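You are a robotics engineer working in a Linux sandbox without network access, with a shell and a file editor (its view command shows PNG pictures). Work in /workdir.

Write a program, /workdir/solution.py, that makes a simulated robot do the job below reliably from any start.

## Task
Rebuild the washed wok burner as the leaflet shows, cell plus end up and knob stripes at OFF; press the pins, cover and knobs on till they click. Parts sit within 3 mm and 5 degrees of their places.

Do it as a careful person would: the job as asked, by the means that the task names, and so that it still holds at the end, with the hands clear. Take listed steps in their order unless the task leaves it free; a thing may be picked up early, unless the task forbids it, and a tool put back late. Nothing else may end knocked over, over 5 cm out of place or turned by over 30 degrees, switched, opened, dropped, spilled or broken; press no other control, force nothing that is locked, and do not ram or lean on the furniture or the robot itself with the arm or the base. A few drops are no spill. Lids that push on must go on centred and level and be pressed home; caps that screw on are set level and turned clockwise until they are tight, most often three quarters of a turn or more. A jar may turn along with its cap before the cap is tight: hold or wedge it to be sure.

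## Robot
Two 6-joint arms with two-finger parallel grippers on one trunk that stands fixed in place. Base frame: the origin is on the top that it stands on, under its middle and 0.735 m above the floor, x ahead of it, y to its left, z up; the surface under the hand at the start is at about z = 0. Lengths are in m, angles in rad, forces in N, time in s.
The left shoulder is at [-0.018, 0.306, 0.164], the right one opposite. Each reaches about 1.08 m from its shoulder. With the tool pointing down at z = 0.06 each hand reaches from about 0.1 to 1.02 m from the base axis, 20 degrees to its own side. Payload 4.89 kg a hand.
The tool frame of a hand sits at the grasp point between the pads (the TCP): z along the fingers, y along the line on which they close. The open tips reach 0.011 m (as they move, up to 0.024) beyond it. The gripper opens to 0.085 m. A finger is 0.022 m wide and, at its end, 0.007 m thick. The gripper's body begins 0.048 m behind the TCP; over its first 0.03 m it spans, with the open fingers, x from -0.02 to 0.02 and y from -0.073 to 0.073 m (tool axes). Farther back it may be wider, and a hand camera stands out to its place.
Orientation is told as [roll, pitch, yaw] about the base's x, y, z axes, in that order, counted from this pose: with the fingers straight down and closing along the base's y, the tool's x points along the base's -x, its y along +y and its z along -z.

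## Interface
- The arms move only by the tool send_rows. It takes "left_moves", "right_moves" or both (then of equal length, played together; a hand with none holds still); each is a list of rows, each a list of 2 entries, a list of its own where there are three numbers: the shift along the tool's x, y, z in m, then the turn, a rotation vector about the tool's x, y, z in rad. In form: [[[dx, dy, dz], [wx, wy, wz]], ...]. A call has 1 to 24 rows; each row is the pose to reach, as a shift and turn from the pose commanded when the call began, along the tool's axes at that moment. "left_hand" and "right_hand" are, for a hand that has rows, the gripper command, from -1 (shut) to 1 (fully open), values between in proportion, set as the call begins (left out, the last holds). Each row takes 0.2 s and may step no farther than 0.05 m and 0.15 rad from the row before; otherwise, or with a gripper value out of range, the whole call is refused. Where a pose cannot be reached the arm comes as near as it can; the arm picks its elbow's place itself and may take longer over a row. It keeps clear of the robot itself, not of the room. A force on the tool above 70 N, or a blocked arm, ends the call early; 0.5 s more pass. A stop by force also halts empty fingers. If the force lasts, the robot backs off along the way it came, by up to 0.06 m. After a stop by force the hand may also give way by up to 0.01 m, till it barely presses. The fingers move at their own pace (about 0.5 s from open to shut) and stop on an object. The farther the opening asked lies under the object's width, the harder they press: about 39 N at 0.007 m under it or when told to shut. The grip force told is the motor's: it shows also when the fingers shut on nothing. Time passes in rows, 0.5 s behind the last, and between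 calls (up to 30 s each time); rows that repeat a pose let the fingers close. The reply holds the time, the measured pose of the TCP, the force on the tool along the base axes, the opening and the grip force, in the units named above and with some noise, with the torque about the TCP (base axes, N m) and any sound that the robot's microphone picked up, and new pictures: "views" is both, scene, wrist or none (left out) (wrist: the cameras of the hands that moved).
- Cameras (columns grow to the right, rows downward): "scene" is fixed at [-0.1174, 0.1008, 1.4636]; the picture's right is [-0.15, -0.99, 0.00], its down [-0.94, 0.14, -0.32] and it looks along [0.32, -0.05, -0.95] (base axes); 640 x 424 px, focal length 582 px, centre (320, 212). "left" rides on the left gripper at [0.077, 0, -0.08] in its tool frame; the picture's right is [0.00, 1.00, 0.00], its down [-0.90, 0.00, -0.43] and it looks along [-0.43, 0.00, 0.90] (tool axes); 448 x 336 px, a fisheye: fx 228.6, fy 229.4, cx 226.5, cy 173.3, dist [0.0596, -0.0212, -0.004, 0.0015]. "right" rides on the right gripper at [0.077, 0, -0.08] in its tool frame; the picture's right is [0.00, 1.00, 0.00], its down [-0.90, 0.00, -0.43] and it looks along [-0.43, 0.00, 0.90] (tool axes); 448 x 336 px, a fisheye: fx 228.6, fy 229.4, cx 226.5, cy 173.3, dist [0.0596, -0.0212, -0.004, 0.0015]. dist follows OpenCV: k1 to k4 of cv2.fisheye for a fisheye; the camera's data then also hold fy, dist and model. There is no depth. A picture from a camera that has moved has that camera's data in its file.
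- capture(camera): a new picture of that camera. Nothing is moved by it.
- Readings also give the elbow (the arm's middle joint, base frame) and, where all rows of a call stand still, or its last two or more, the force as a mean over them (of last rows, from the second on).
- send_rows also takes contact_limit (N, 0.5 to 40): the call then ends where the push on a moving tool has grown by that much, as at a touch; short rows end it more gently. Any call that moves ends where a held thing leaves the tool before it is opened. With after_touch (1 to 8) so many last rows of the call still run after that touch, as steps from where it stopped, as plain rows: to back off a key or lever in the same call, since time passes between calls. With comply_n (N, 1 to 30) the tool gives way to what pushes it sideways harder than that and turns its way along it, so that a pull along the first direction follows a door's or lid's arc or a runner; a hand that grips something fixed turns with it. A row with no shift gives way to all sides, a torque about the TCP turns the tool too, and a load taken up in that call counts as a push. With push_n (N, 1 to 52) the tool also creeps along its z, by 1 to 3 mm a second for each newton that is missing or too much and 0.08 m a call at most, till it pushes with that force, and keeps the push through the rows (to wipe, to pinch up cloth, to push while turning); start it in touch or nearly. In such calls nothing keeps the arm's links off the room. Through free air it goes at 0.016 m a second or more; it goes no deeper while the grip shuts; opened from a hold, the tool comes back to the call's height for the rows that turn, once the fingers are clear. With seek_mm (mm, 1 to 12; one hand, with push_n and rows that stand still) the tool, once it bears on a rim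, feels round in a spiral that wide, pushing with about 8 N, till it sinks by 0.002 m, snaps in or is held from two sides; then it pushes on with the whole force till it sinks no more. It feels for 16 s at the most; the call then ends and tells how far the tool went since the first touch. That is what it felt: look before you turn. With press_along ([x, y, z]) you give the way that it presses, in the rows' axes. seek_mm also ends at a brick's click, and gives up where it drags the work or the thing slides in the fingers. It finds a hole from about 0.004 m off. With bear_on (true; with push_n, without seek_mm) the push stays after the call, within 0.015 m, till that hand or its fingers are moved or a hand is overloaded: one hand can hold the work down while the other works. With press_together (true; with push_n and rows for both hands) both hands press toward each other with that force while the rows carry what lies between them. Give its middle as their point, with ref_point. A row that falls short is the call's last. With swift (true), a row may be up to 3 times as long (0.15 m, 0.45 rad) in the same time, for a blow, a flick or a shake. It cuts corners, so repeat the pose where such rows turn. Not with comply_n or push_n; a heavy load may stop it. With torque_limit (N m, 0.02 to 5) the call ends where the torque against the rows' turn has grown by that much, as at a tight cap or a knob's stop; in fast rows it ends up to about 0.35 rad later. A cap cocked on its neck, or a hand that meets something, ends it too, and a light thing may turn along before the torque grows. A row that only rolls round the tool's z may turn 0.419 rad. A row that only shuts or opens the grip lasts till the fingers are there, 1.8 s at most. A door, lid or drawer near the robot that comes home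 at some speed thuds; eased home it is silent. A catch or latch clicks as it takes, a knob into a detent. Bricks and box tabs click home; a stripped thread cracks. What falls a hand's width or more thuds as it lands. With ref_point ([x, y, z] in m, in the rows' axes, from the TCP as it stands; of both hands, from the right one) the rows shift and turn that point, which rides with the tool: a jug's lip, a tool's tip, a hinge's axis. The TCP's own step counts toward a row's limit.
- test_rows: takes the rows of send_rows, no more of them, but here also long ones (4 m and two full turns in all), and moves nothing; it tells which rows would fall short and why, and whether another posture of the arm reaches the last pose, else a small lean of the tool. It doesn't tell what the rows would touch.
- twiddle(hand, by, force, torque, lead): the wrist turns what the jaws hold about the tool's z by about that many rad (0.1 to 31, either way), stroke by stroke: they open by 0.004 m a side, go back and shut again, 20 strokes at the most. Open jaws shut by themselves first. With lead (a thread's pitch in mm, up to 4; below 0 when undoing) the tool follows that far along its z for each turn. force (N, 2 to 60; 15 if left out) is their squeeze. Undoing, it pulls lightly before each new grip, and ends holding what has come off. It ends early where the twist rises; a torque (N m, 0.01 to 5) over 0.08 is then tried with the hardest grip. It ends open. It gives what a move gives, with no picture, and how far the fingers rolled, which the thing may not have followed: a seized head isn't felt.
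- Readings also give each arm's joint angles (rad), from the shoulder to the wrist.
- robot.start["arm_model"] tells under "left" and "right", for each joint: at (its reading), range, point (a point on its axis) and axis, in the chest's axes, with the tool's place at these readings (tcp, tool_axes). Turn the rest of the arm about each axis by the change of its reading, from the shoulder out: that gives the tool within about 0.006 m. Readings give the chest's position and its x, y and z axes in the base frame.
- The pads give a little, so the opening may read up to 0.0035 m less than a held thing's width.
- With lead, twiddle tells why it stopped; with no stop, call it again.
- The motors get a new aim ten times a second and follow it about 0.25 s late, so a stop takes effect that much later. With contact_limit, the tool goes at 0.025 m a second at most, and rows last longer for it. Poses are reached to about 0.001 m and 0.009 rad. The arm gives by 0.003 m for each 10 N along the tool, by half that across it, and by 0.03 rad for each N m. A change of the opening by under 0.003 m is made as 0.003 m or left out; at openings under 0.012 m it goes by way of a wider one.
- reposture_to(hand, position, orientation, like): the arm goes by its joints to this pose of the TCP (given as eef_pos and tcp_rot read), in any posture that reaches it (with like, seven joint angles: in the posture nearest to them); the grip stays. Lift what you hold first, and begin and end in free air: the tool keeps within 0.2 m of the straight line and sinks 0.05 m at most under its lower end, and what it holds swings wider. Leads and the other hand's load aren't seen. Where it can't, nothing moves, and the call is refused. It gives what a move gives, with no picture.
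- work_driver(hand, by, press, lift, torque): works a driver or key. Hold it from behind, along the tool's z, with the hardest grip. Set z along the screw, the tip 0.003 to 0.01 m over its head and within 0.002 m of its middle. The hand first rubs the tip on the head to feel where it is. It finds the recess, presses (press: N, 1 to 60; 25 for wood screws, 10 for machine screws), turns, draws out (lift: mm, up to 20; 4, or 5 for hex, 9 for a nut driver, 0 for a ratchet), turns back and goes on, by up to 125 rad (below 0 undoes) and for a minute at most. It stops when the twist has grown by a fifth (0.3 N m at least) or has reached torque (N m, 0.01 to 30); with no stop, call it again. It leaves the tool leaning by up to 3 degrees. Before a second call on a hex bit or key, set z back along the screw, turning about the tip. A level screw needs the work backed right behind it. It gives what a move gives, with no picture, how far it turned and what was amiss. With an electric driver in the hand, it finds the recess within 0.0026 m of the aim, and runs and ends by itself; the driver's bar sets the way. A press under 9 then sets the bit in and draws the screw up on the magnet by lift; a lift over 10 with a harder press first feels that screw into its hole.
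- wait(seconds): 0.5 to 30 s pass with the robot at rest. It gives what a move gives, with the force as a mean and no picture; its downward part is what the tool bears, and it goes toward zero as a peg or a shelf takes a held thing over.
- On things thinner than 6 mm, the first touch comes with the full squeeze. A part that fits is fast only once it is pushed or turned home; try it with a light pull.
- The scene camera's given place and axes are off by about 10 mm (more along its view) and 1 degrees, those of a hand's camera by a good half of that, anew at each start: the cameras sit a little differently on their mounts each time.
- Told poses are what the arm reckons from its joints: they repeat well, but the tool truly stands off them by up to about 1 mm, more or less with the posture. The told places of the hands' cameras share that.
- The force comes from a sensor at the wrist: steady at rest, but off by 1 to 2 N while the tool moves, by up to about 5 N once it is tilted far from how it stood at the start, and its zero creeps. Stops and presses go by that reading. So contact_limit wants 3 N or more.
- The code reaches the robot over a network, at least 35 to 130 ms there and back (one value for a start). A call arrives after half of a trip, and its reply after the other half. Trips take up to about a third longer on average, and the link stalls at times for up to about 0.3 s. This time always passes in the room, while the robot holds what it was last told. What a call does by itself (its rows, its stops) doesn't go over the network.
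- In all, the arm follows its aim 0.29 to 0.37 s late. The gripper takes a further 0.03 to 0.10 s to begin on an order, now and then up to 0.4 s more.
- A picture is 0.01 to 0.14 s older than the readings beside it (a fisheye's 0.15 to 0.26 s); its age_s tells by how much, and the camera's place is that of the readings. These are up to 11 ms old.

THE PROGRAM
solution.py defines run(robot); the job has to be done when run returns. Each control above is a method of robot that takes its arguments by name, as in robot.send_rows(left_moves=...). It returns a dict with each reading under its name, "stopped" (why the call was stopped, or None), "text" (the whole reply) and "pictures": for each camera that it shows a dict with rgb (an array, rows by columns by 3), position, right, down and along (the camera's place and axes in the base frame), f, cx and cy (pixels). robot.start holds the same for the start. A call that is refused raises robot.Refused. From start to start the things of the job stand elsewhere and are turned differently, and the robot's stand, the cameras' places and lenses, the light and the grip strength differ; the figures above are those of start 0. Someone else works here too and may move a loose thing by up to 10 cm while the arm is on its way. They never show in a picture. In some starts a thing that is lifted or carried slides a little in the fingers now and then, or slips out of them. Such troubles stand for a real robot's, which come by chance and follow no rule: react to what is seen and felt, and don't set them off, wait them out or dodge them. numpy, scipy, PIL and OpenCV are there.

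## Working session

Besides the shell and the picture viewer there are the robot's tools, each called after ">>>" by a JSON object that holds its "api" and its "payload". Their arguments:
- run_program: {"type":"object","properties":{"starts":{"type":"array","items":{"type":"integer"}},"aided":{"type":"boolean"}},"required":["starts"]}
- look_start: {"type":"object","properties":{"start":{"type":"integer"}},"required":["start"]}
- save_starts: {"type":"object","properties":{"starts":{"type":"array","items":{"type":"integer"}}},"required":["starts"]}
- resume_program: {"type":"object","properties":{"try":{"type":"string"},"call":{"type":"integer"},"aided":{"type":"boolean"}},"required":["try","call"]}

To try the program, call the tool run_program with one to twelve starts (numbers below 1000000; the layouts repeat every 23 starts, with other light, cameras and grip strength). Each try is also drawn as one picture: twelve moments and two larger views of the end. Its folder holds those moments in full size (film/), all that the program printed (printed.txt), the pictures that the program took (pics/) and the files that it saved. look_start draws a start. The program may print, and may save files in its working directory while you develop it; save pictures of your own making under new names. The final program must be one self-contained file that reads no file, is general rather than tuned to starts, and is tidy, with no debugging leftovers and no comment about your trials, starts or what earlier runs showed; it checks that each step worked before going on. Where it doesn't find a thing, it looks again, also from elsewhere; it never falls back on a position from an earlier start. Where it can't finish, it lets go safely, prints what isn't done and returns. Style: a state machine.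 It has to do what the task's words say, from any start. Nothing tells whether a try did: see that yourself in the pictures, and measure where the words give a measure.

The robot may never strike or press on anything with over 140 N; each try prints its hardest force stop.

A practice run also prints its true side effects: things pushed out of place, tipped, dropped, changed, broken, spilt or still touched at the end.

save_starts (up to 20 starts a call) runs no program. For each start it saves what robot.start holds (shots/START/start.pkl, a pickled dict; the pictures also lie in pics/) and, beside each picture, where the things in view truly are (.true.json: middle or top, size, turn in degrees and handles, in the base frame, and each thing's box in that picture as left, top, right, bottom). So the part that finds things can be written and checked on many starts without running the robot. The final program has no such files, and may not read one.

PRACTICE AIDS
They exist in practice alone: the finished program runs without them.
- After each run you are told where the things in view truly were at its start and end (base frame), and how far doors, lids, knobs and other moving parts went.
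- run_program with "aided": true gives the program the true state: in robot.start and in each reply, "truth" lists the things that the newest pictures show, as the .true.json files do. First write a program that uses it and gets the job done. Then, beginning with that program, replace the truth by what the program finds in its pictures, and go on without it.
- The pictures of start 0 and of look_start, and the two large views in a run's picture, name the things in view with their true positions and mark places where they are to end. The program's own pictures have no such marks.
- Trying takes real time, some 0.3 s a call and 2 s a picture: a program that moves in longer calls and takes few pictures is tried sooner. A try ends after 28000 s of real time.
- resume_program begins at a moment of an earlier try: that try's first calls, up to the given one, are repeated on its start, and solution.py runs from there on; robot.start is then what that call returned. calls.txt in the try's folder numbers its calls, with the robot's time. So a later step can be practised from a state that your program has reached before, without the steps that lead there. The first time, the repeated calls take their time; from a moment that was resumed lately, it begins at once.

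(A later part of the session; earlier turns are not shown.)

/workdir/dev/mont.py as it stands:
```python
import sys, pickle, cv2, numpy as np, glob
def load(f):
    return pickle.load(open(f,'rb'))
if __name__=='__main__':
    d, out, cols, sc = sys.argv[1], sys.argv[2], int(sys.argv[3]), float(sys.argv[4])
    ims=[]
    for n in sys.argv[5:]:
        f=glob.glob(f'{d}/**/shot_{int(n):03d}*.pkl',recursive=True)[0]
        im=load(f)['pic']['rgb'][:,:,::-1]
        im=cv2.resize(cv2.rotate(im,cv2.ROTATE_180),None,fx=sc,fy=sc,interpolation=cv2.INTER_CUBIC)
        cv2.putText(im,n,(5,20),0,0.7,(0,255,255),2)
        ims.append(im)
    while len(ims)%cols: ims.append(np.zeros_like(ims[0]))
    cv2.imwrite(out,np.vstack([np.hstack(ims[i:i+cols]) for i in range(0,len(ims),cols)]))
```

View /workdir/pics/a.png

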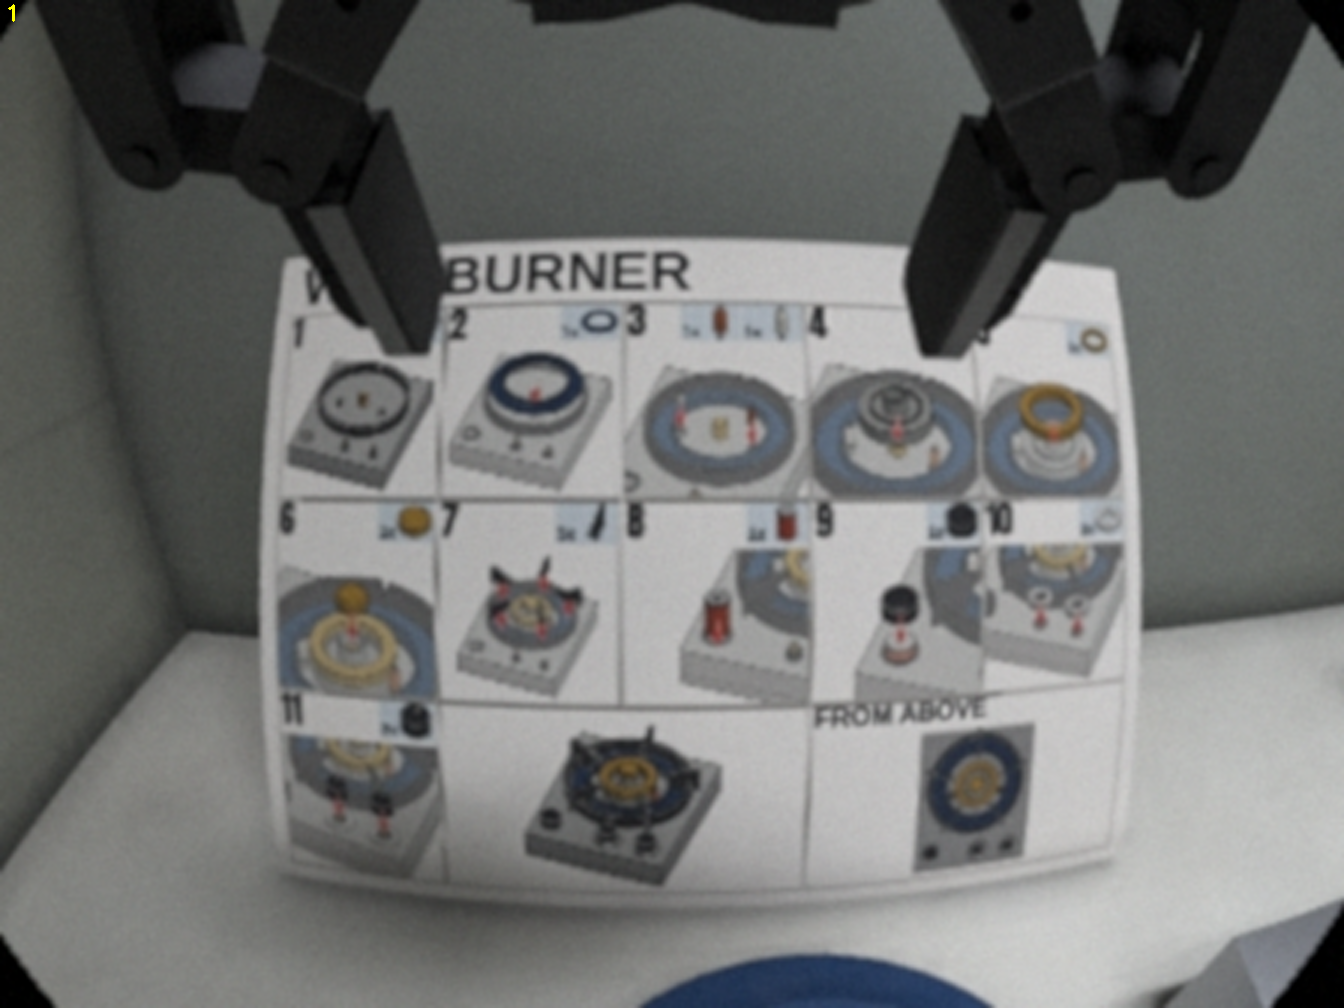

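View /workdir/pics/b.png

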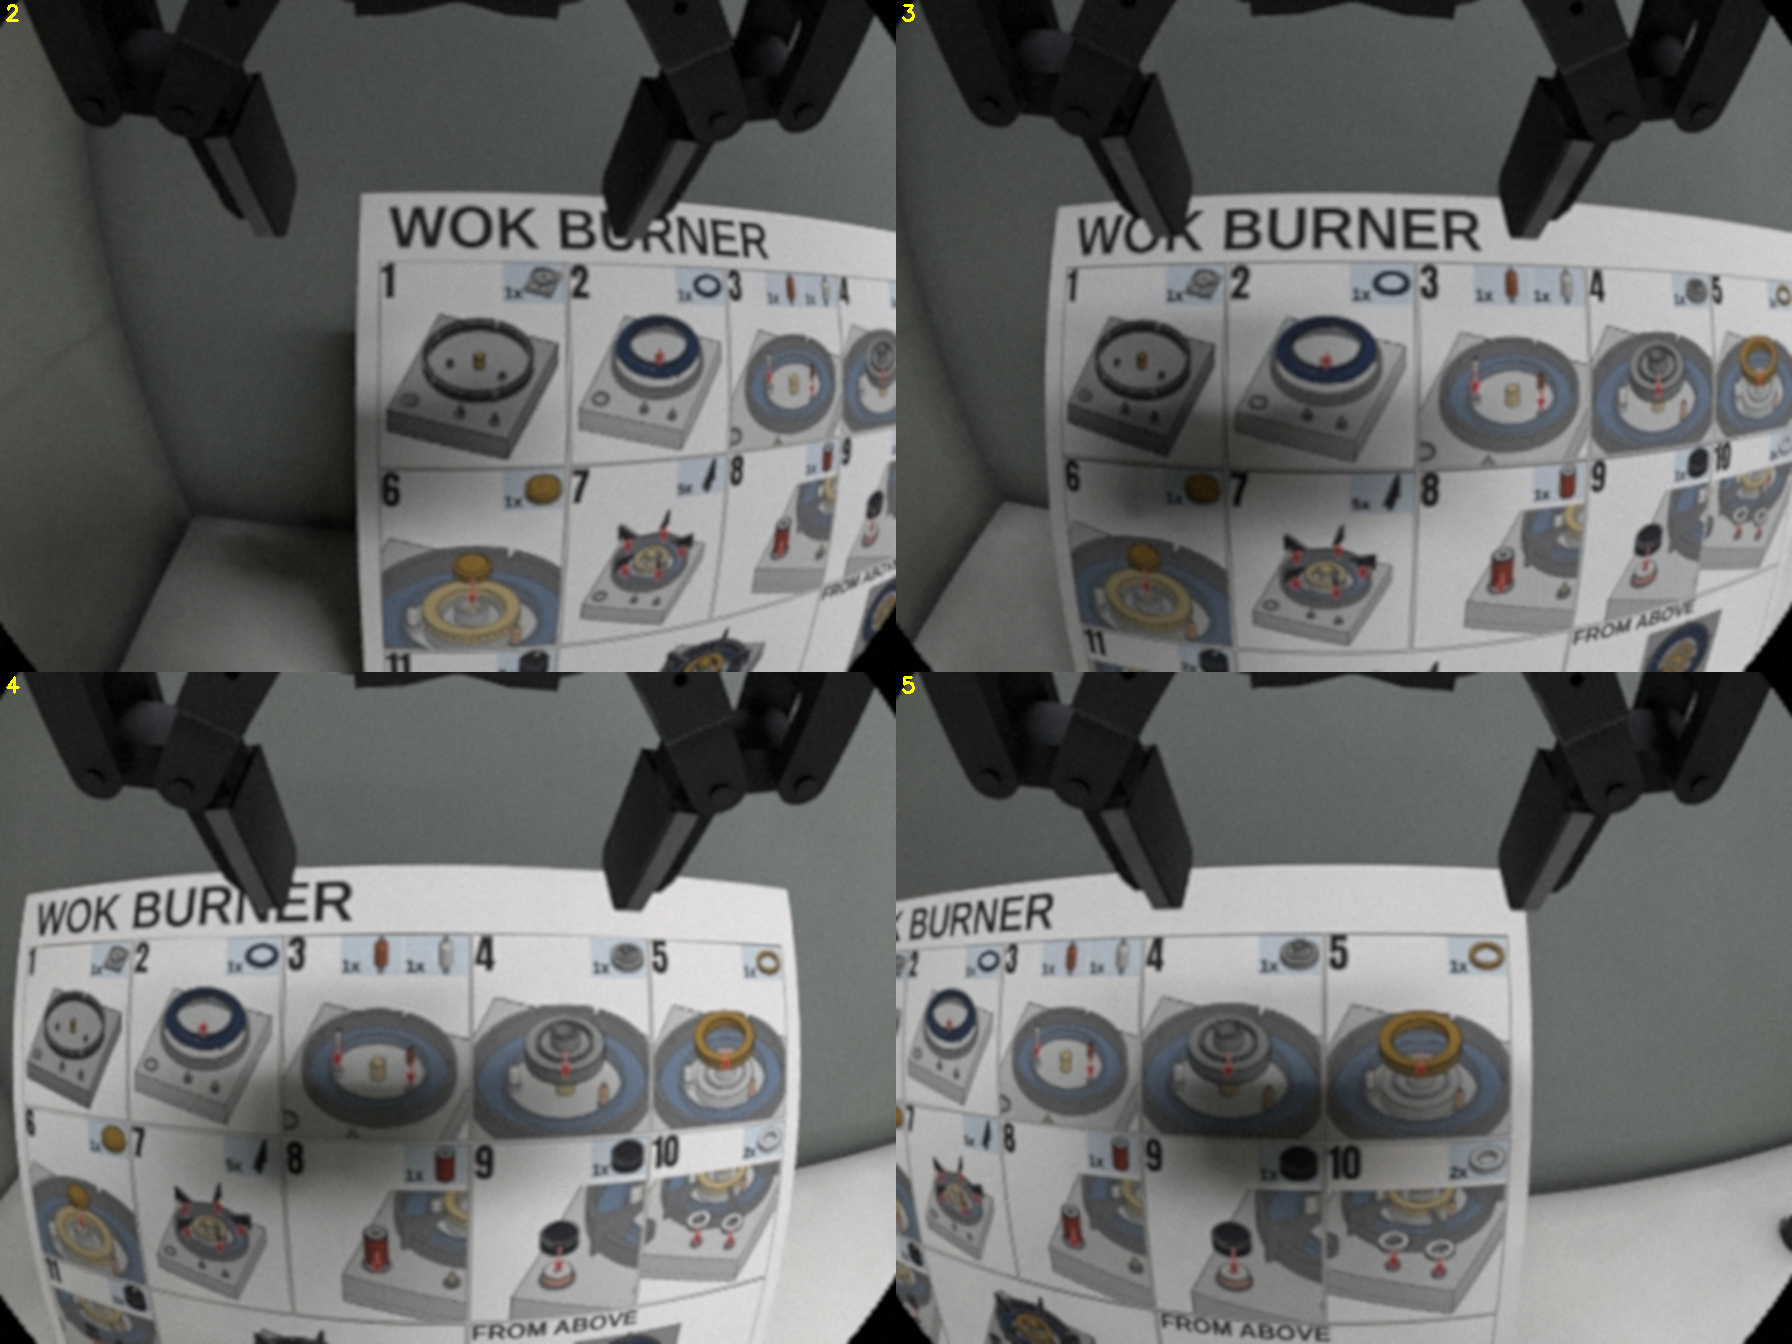

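```bash
cd /workdir; python3 dev/mont.py runs/004_start0 pics/a.png 2 2 7 11 12 13; python3 dev/mont.py runs/004_start0 pics/b.png 2 2 14 15 16 17;  python3 dev/mont.py runs/004_start0 pics/c.png 2 2 18 19 21 22; python3 dev/mont.py runs/004_start0 pics/d.png 2 2 23 24 25 26
```

```text
(no output)
```

View /workdir/pics/a.png

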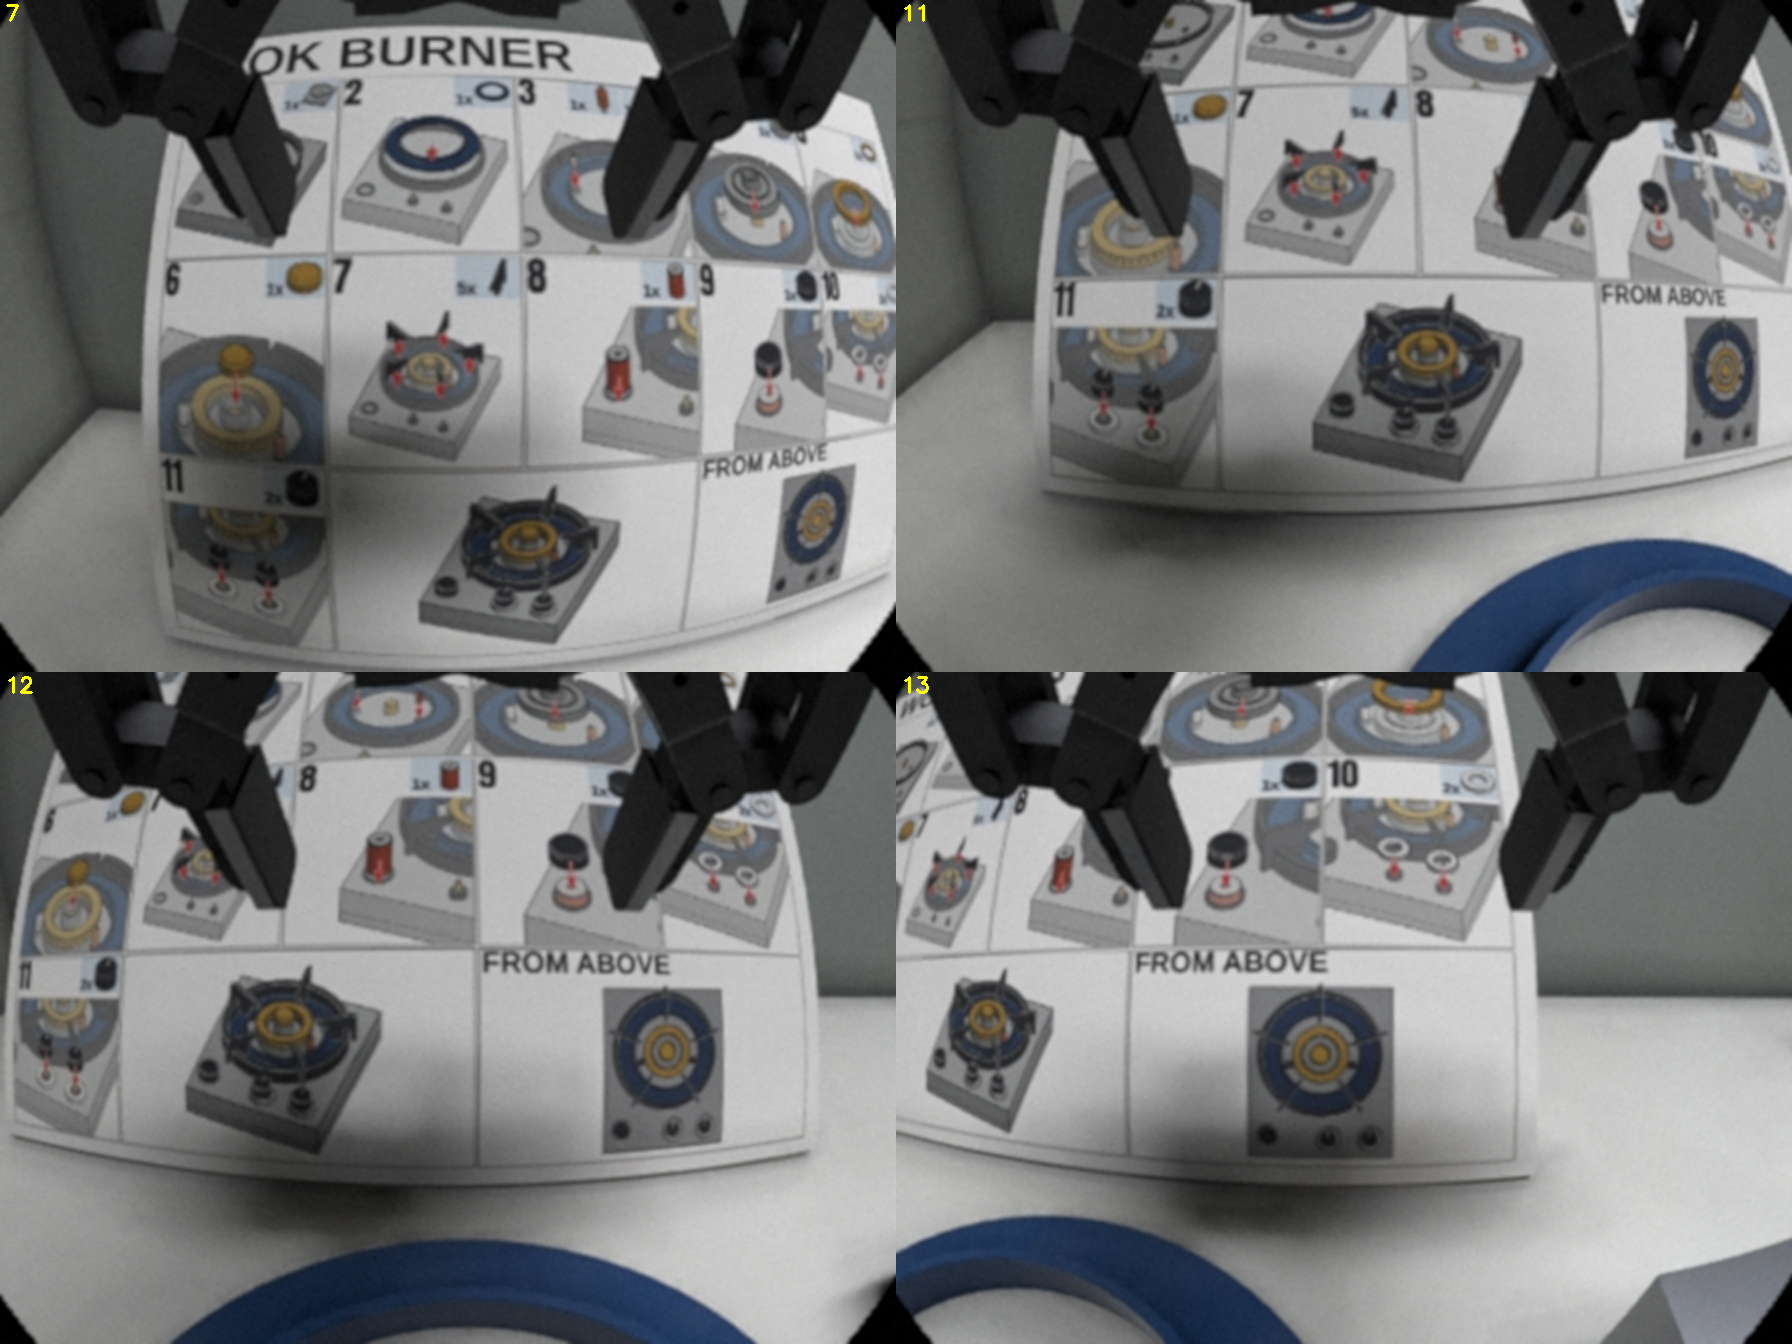

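View /workdir/pics/b.png

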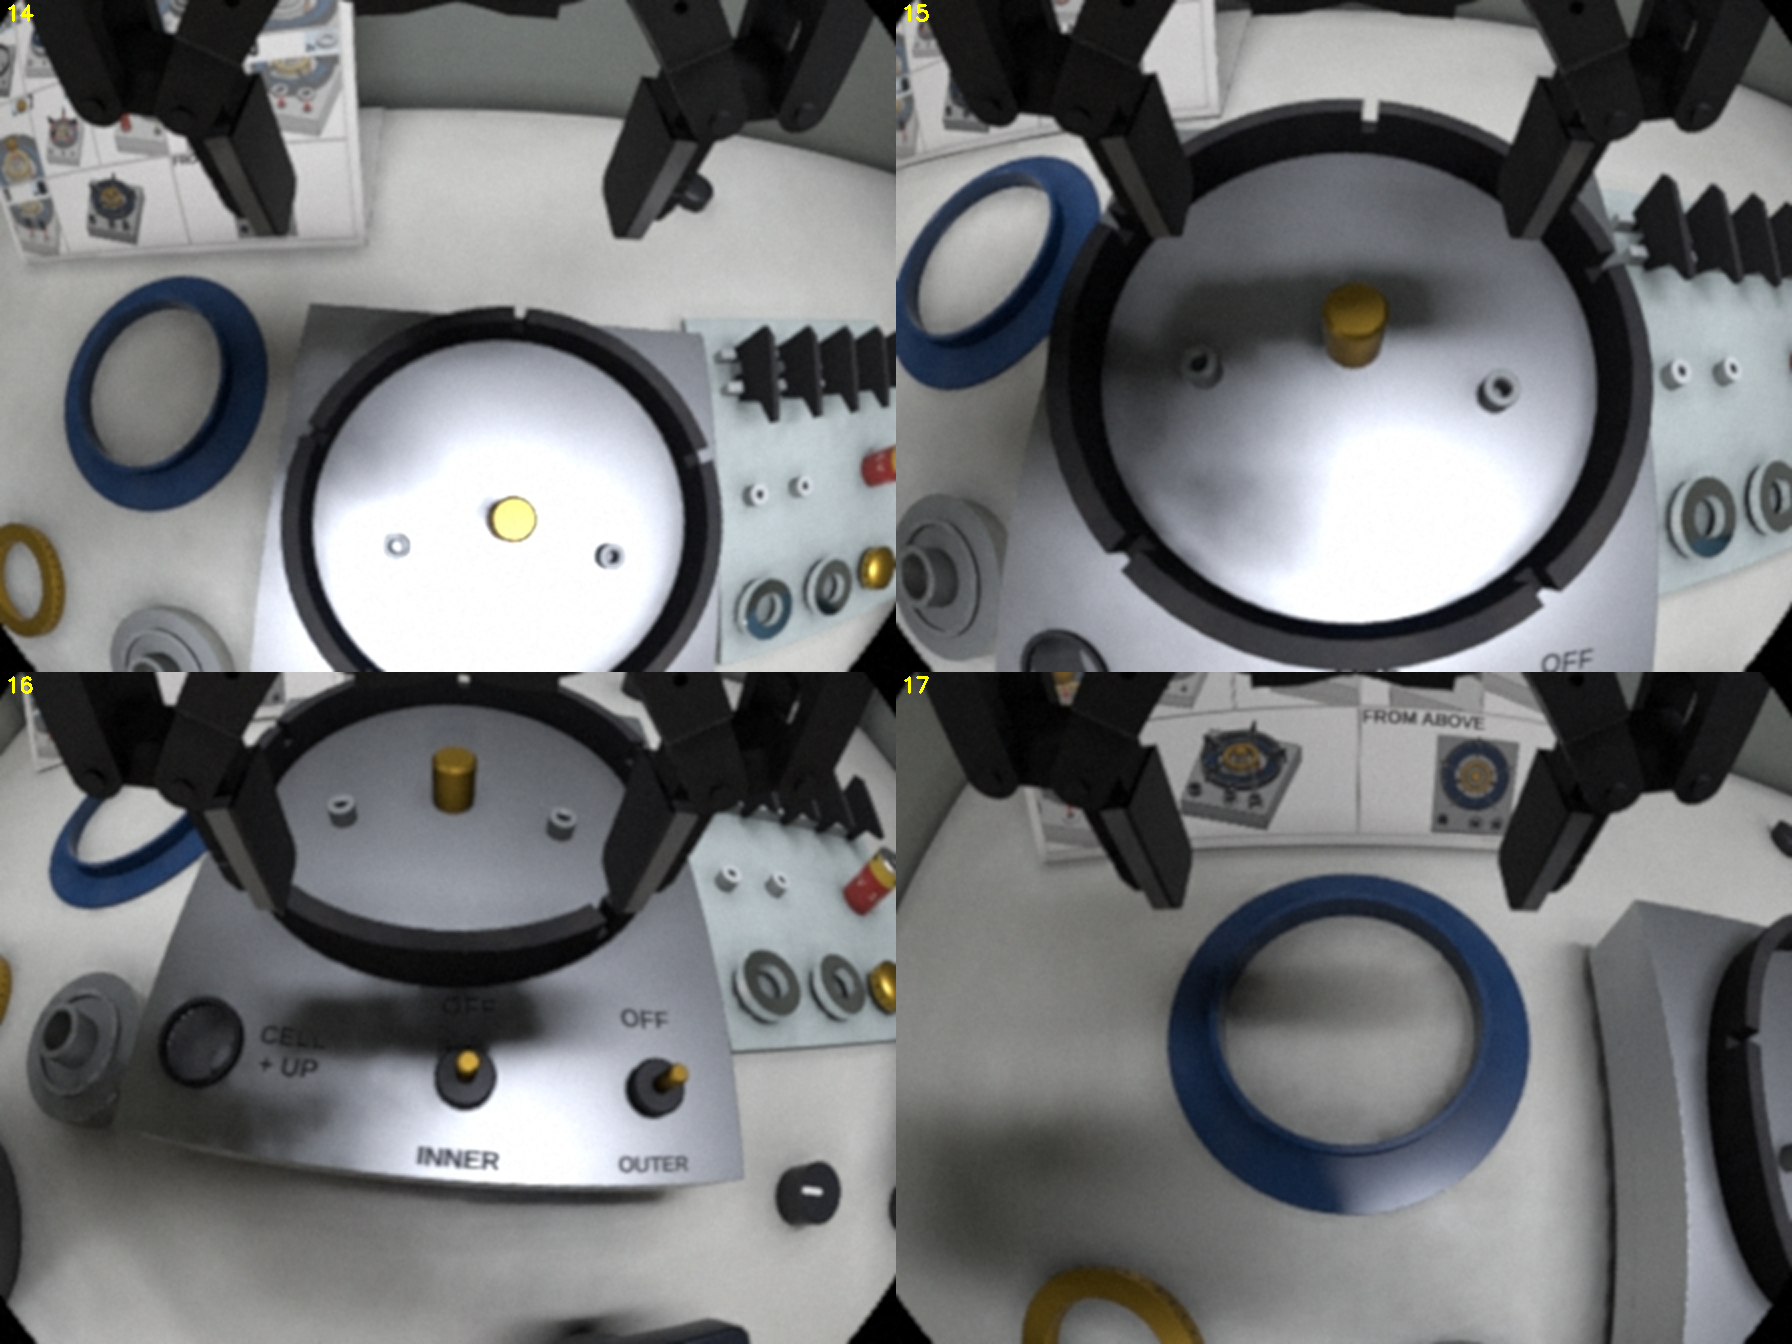

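View /workdir/pics/c.png

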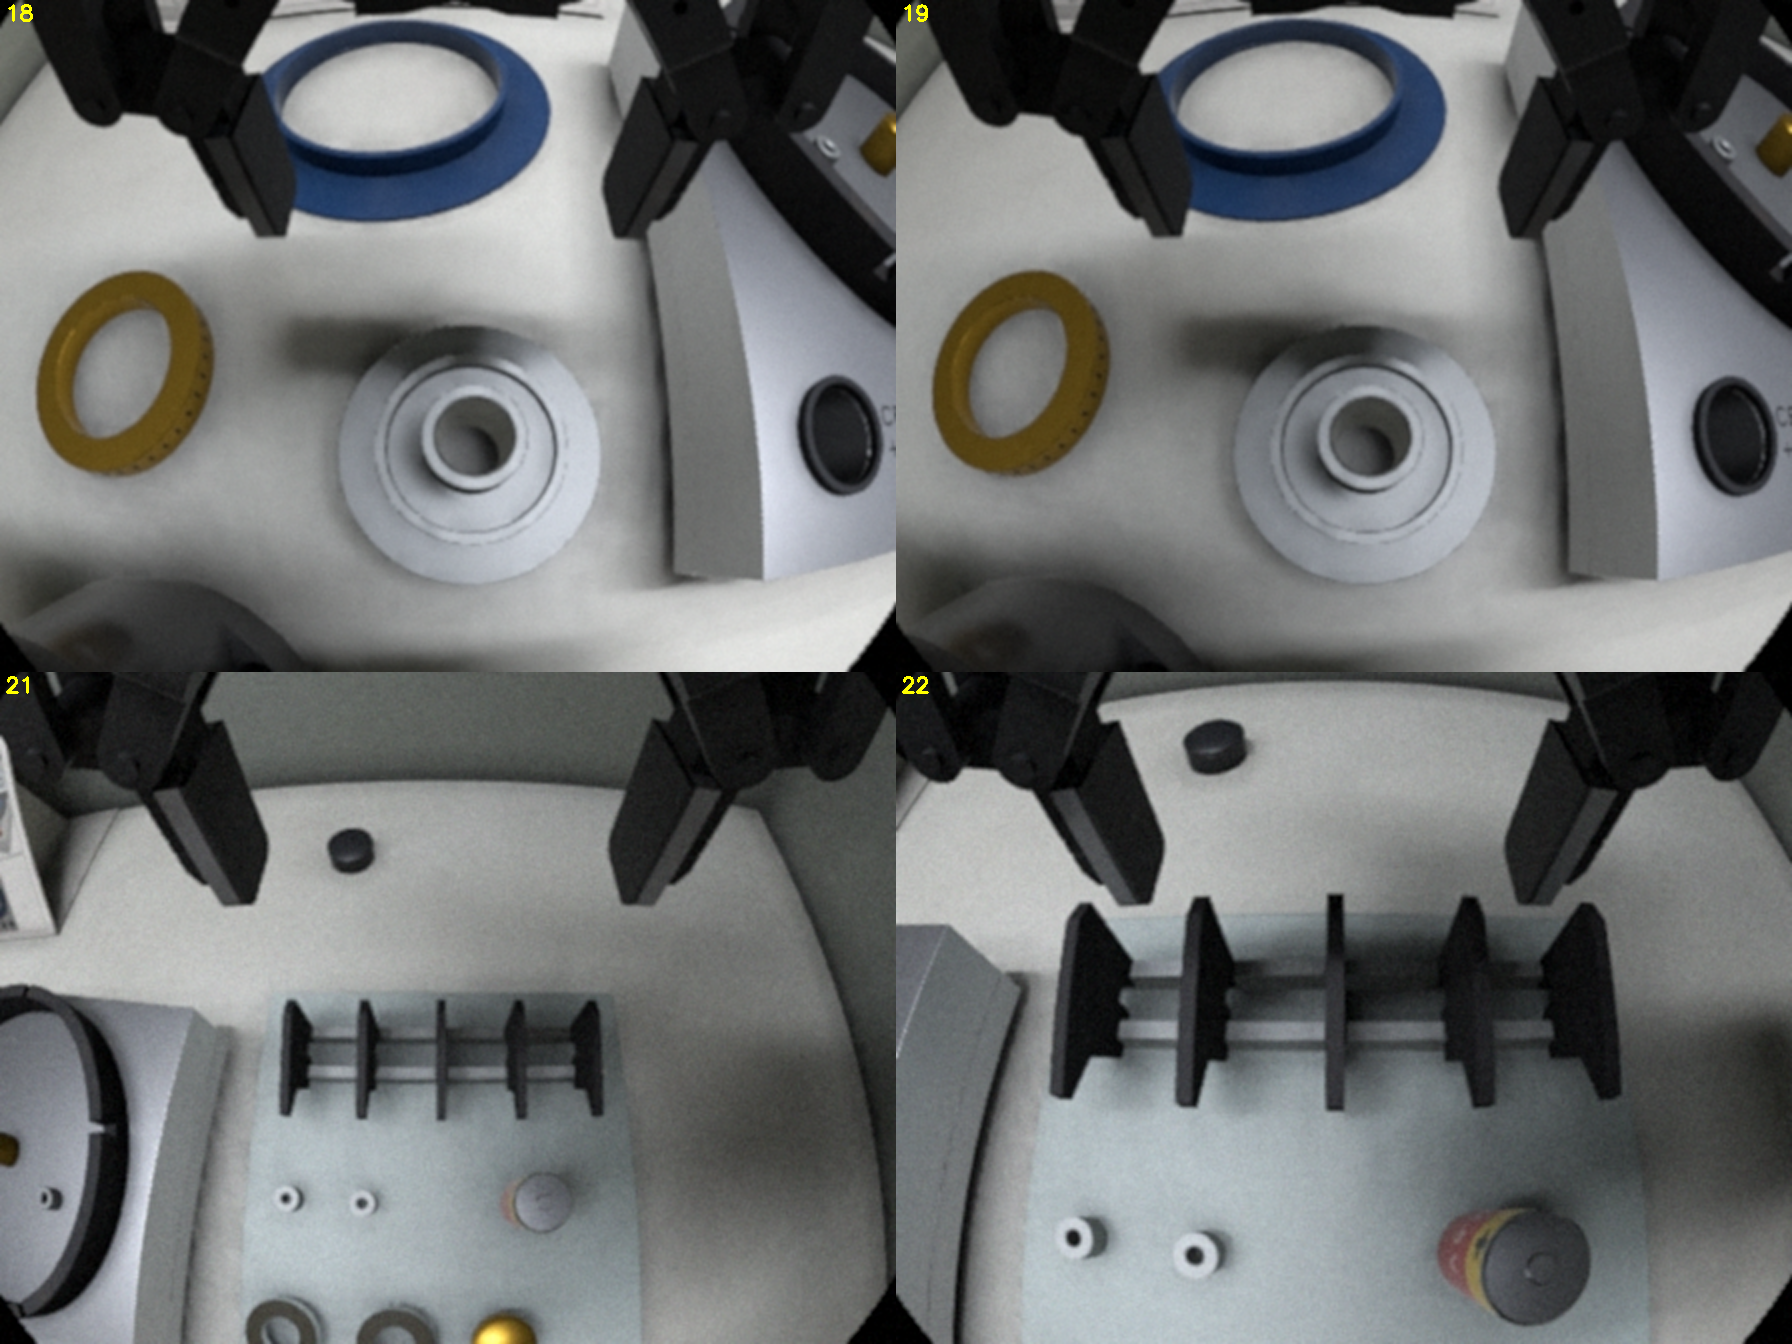

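View /workdir/pics/d.png

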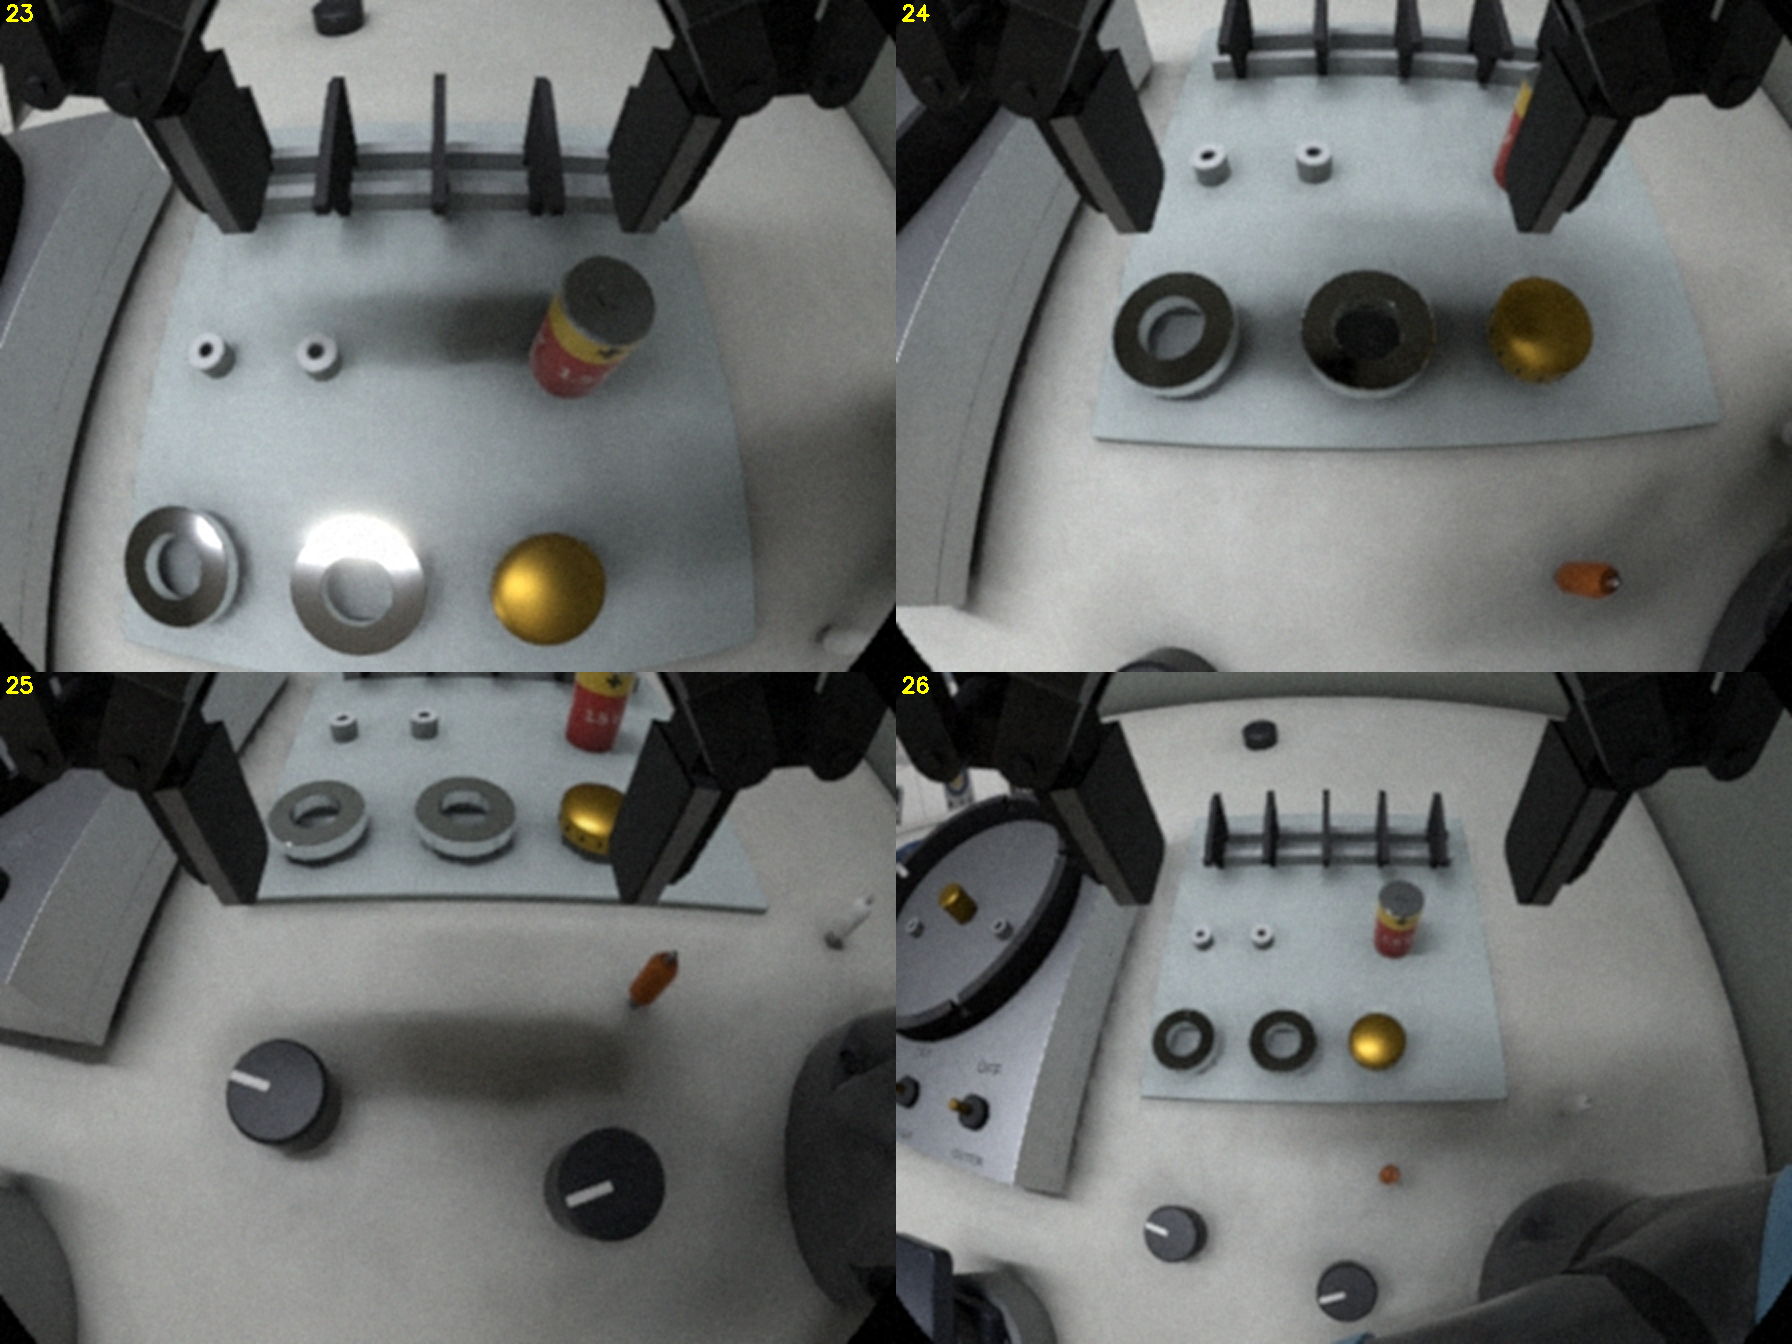

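```bash
cd /workdir; cat runs/004_start0/printed.txt | head -5; python3 -c "
import pickle,glob
for n in (18,19,20):
    d=pickle.load(open(f'runs/004_start0/shot_{n:03d}.pkl','rb')); print(d['reply']['text'][:600]); print(d['reply'].keys())
"; pip list 2>/dev/null | head -60; which gcc g++ cc
python3 - <<'EOF'
import pickle, numpy as np
for i in range(0,26):
    s=pickle.load(open(f'/workdir/shots/{i}/start.pkl','rb'))
    m=s['arm_model']
    print(i, m['left']['point'][0], m['right']['point'][0], s['left_joint angles'], s['right_joint angles'], s['left_eef_pos'], s['right_eef_pos'])
EOF
```

```text
t: 57.5
left_eef_pos: [0.3496, 0.449, 0.3006]
left_tcp_rot: [0.003, -0.004, -0.005]
left_wrist_force: [0.1, -0.5, -0.4]
left_mean force: [-0.01, -0.71, -0.33]
taken
dict_keys(['stopped', 'text', 'taken', 'truth'])
taken
dict_keys(['stopped', 'text', 'taken', 'truth'])
taken
dict_keys(['stopped', 'text', 'taken', 'truth'])
0 [0.06, 0.42, 0.0] [0.06, -0.42, 0.0] [0.602, 0.25, 0.0, 1.442, 1.691, 1.571, 0.599] [-0.572, -0.59, 0.0, 2.002, 1.415, 1.573, -0.574] [0.4737, -0.0269, 0.2861] [0.3434, -0.4442, 0.3373]
1 [0.06, 0.42, 0.0] [0.06, -0.42, 0.0] [0.106, 0.099, 0.0, 1.517, 1.616, 1.571, 0.106] [0.091, -0.07, 0.0, 1.773, 1.705, 1.571, 0.091] [0.5767, 0.2299, 0.3264] [0.5047, -0.245, 0.2941]
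2 [0.06, 0.42, 0.0] [0.06, -0.42, 0.0] [0.693, 0.106, 0.0, 1.463, 1.571, 1.571, 0.693] [-1.773, -0.674, 0.0, 2.066, 1.393, 1.571, -1.773] [0.3881, -0.0268, 0.345] [0.1467, -0.6629, 0.3233]
3 [0.06, 0.42, 0.0] [0.06, -0.42, 0.0] [0.735, 0.159, 0.0, 1.349, 1.504, 1.571, 0.735] [-1.752, -0.632, 0.0, 1.916, 1.288, 1.573, -1.754] [0.3844, -0.0533, 0.3655] [0.15, -0.6663, 0.3755]
4 [0.06, 0.42, 0.0] [0.06, -0.42, 0.0] [0.747, 0.175, 0.0, 1.321, 1.494, 1.571, 0.747] [-1.817, -0.665, 0.0, 1.927, 1.264, 1.569, -1.817] [0.3836, -0.0617, 0.3703] [0.1386, -0.6581, 0.3762]
5 [0.06, 0.42, 0.0] [0.06, -0.42, 0.0] [0.538, 0.414, 0.0, 1.087, 1.501, 1.571, 0.538] [-1.285, -0.494, 0.0, 1.998, 1.504, 1.571, -1.286] [0.5597, -0.0345, 0.3385] [0.2701, -0.6604, 0.322]
6 [0.06, 0.42, 0.0] [0.06, -0.42, 0.0] [0.408, 0.265, 0.0, 1.182, 1.449, 1.573, 0.408] [-0.401, 0.04, 0.0, 1.58, 1.621, 1.571, -0.4] [0.5581, 0.0588, 0.38] [0.5808, -0.4952, 0.3272]
7 [0.06, 0.42, 0.0] [0.06, -0.42, 0.0] [0.499, 0.368, 0.0, 1.115, 1.484, 1.573, 0.499] [-0.759, -0.436, 0.0, 1.936, 1.501, 1.571, -0.759] [0.5609, -0.0053, 0.353] [0.3781, -0.5374, 0.3349]
8 [0.06, 0.42, 0.0] [0.06, -0.42, 0.0] [0.202, 0.033, 0.0, 1.517, 1.548, 1.571, 0.202] [-0.031, -0.075, 0.0, 1.751, 1.677, 1.571, -0.031] [0.5287, 0.1867, 0.3546] [0.5223, -0.3004, 0.3046]
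9 [0.06, 0.42, 0.0] [0.06, -0.42, 0.0] [0.529, 0.497, 0.0, 1.117, 1.614, 1.571, 0.529] [-0.51, -0.344, 0.0, 1.805, 1.461, 1.571, -0.51] [0.5921, -0.0459, 0.279] [0.4277, -0.4721, 0.3655]
10 [0.06, 0.42, 0.0] [0.06, -0.42, 0.0] [0.347, 0.199, 0.0, 1.52, 1.721, 1.571, 0.349] [-0.374, -0.468, 0.0, 2.073, 1.606, 1.571, -0.374] [0.552, 0.099, 0.2801] [0.3883, -0.4047, 0.2877]
11 [0.06, 0.42, 0.0] [0.06, -0.42, 0.0] [0.185, 0.127, 0.0, 1.478, 1.606, 1.571, 0.185] [-0.122, -0.272, 0.0, 1.84, 1.567, 1.569, -0.122] [0.572, 0.1878, 0.3299] [0.4508, -0.3333, 0.3329]
12 [0.06, 0.42, 0.0] [0.06, -0.42, 0.0] [0.621, 0.272, 0.0, 1.389, 1.662, 1.571, 0.623] [-0.478, -0.524, 0.0, 1.913, 1.389, 1.571, -0.478] [0.4734, -0.0412, 0.2966] [0.3644, -0.4267, 0.3611]
13 [0.06, 0.42, 0.0] [0.06, -0.42, 0.0] [0.286, 0.122, 0.0, 1.485, 1.606, 1.571, 0.284] [-0.014, 0.204, 0.0, 1.524, 1.726, 1.573, -0.012] [0.5438, 0.1386, 0.3299] [0.6347, -0.2942, 0.2771]
14 [0.06, 0.42, 0.0] [0.06, -0.42, 0.0] [0.194, 0.026, 0.0, 1.593, 1.62, 1.569, 0.192] [-0.084, 0.026, 0.0, 1.552, 1.576, 1.571, -0.084] [0.5272, 0.1912, 0.3274] [0.5721, -0.3287, 0.3445]
15 [0.06, 0.42, 0.0] [0.06, -0.42, 0.0] [0.705, 0.12, 0.0, 1.438, 1.559, 1.571, 0.703] [-1.267, -0.194, 0.0, 1.838, 1.646, 1.573, -1.269] [0.3869, -0.0339, 0.3487] [0.3096, -0.7707, 0.3104]
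16 [0.06, 0.42, 0.0] [0.06, -0.42, 0.0] [0.346, 0.188, 0.0, 1.454, 1.642, 1.571, 0.346] [-0.162, -0.298, 0.0, 1.754, 1.456, 1.571, -0.162] [0.5516, 0.1005, 0.3113] [0.4413, -0.3462, 0.3733]
17 [0.06, 0.42, 0.0] [0.06, -0.42, 0.0] [0.379, 0.229, 0.0, 1.25, 1.478, 1.571, 0.379] [0.058, -0.11, 0.0, 1.684, 1.574, 1.571, 0.058] [0.5553, 0.0789, 0.3725] [0.4967, -0.2605, 0.343]
18 [0.06, 0.42, 0.0] [0.06, -0.42, 0.0] [0.342, 0.417, 0.0, 1.244, 1.662, 1.571, 0.342] [-0.356, -0.134, 0.0, 1.625, 1.491, 1.571, -0.356] [0.6394, 0.0715, 0.2746] [0.5135, -0.4456, 0.3744]
19 [0.06, 0.42, 0.0] [0.06, -0.42, 0.0] [0.524, 0.394, 0.0, 1.175, 1.569, 1.571, 0.524] [-0.539, -0.358, 0.0, 1.855, 1.499, 1.571, -0.541] [0.5606, -0.0238, 0.315] [0.4225, -0.4808, 0.3485]
20 [0.06, 0.42, 0.0] [0.06, -0.42, 0.0] [0.742, 0.166, 0.0, 1.415, 1.581, 1.571, 0.742] [-1.738, -0.644, 0.0, 2.021, 1.375, 1.571, -1.74] [0.3841, -0.0583, 0.3369] [0.1536, -0.6682, 0.337]
21 [0.06, 0.42, 0.0] [0.06, -0.42, 0.0] [0.726, 0.15, 0.0, 1.326, 1.478, 1.571, 0.726] [-1.714, -0.62, 0.0, 1.977, 1.363, 1.569, -1.71] [0.3852, -0.0488, 0.3786] [0.1592, -0.6743, 0.3508]
22 [0.06, 0.42, 0.0] [0.06, -0.42, 0.0] [0.693, 0.353, 0.0, 1.183, 1.536, 1.571, 0.691] [-1.731, -0.653, 0.0, 2.103, 1.45, 1.571, -1.731] [0.4659, -0.0907, 0.3345] [0.1553, -0.6696, 0.3063]
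23 [0.06, 0.42, 0.0] [0.06, -0.42, 0.0] [0.499, 0.368, 0.0, 1.133, 1.501, 1.571, 0.501] [-0.583, -0.379, 0.0, 1.787, 1.408, 1.571, -0.583] [0.5609, -0.0065, 0.3462] [0.4095, -0.4897, 0.3804]
24 [0.06, 0.42, 0.0] [0.06, -0.42, 0.0] [0.058, 0.087, 0.0, 1.606, 1.693, 1.571, 0.059] [0.197, 0.03, 0.0, 1.508, 1.538, 1.569, 0.197] [0.5776, 0.2559, 0.2974] [0.5284, -0.1895, 0.3601]
25 [0.06, 0.42, 0.0] [0.06, -0.42, 0.0] [0.742, 0.169, 0.0, 1.321, 1.492, 1.571, 0.742] [-0.525, -0.447, 0.0, 1.883, 1.436, 1.571, -0.525] [0.3837, -0.0593, 0.3722] [0.3909, -0.4567, 0.358]which: no gcc in (/usr/local/sbin:/usr/local/bin:/usr/sbin:/usr/bin:/sbin:/bin)
which: no g++ in (/usr/local/sbin:/usr/local/bin:/usr/sbin:/usr/bin:/sbin:/bin)
which: no cc in (/usr/local/sbin:/usr/local/bin:/usr/sbin:/usr/bin:/sbin:/bin)
```

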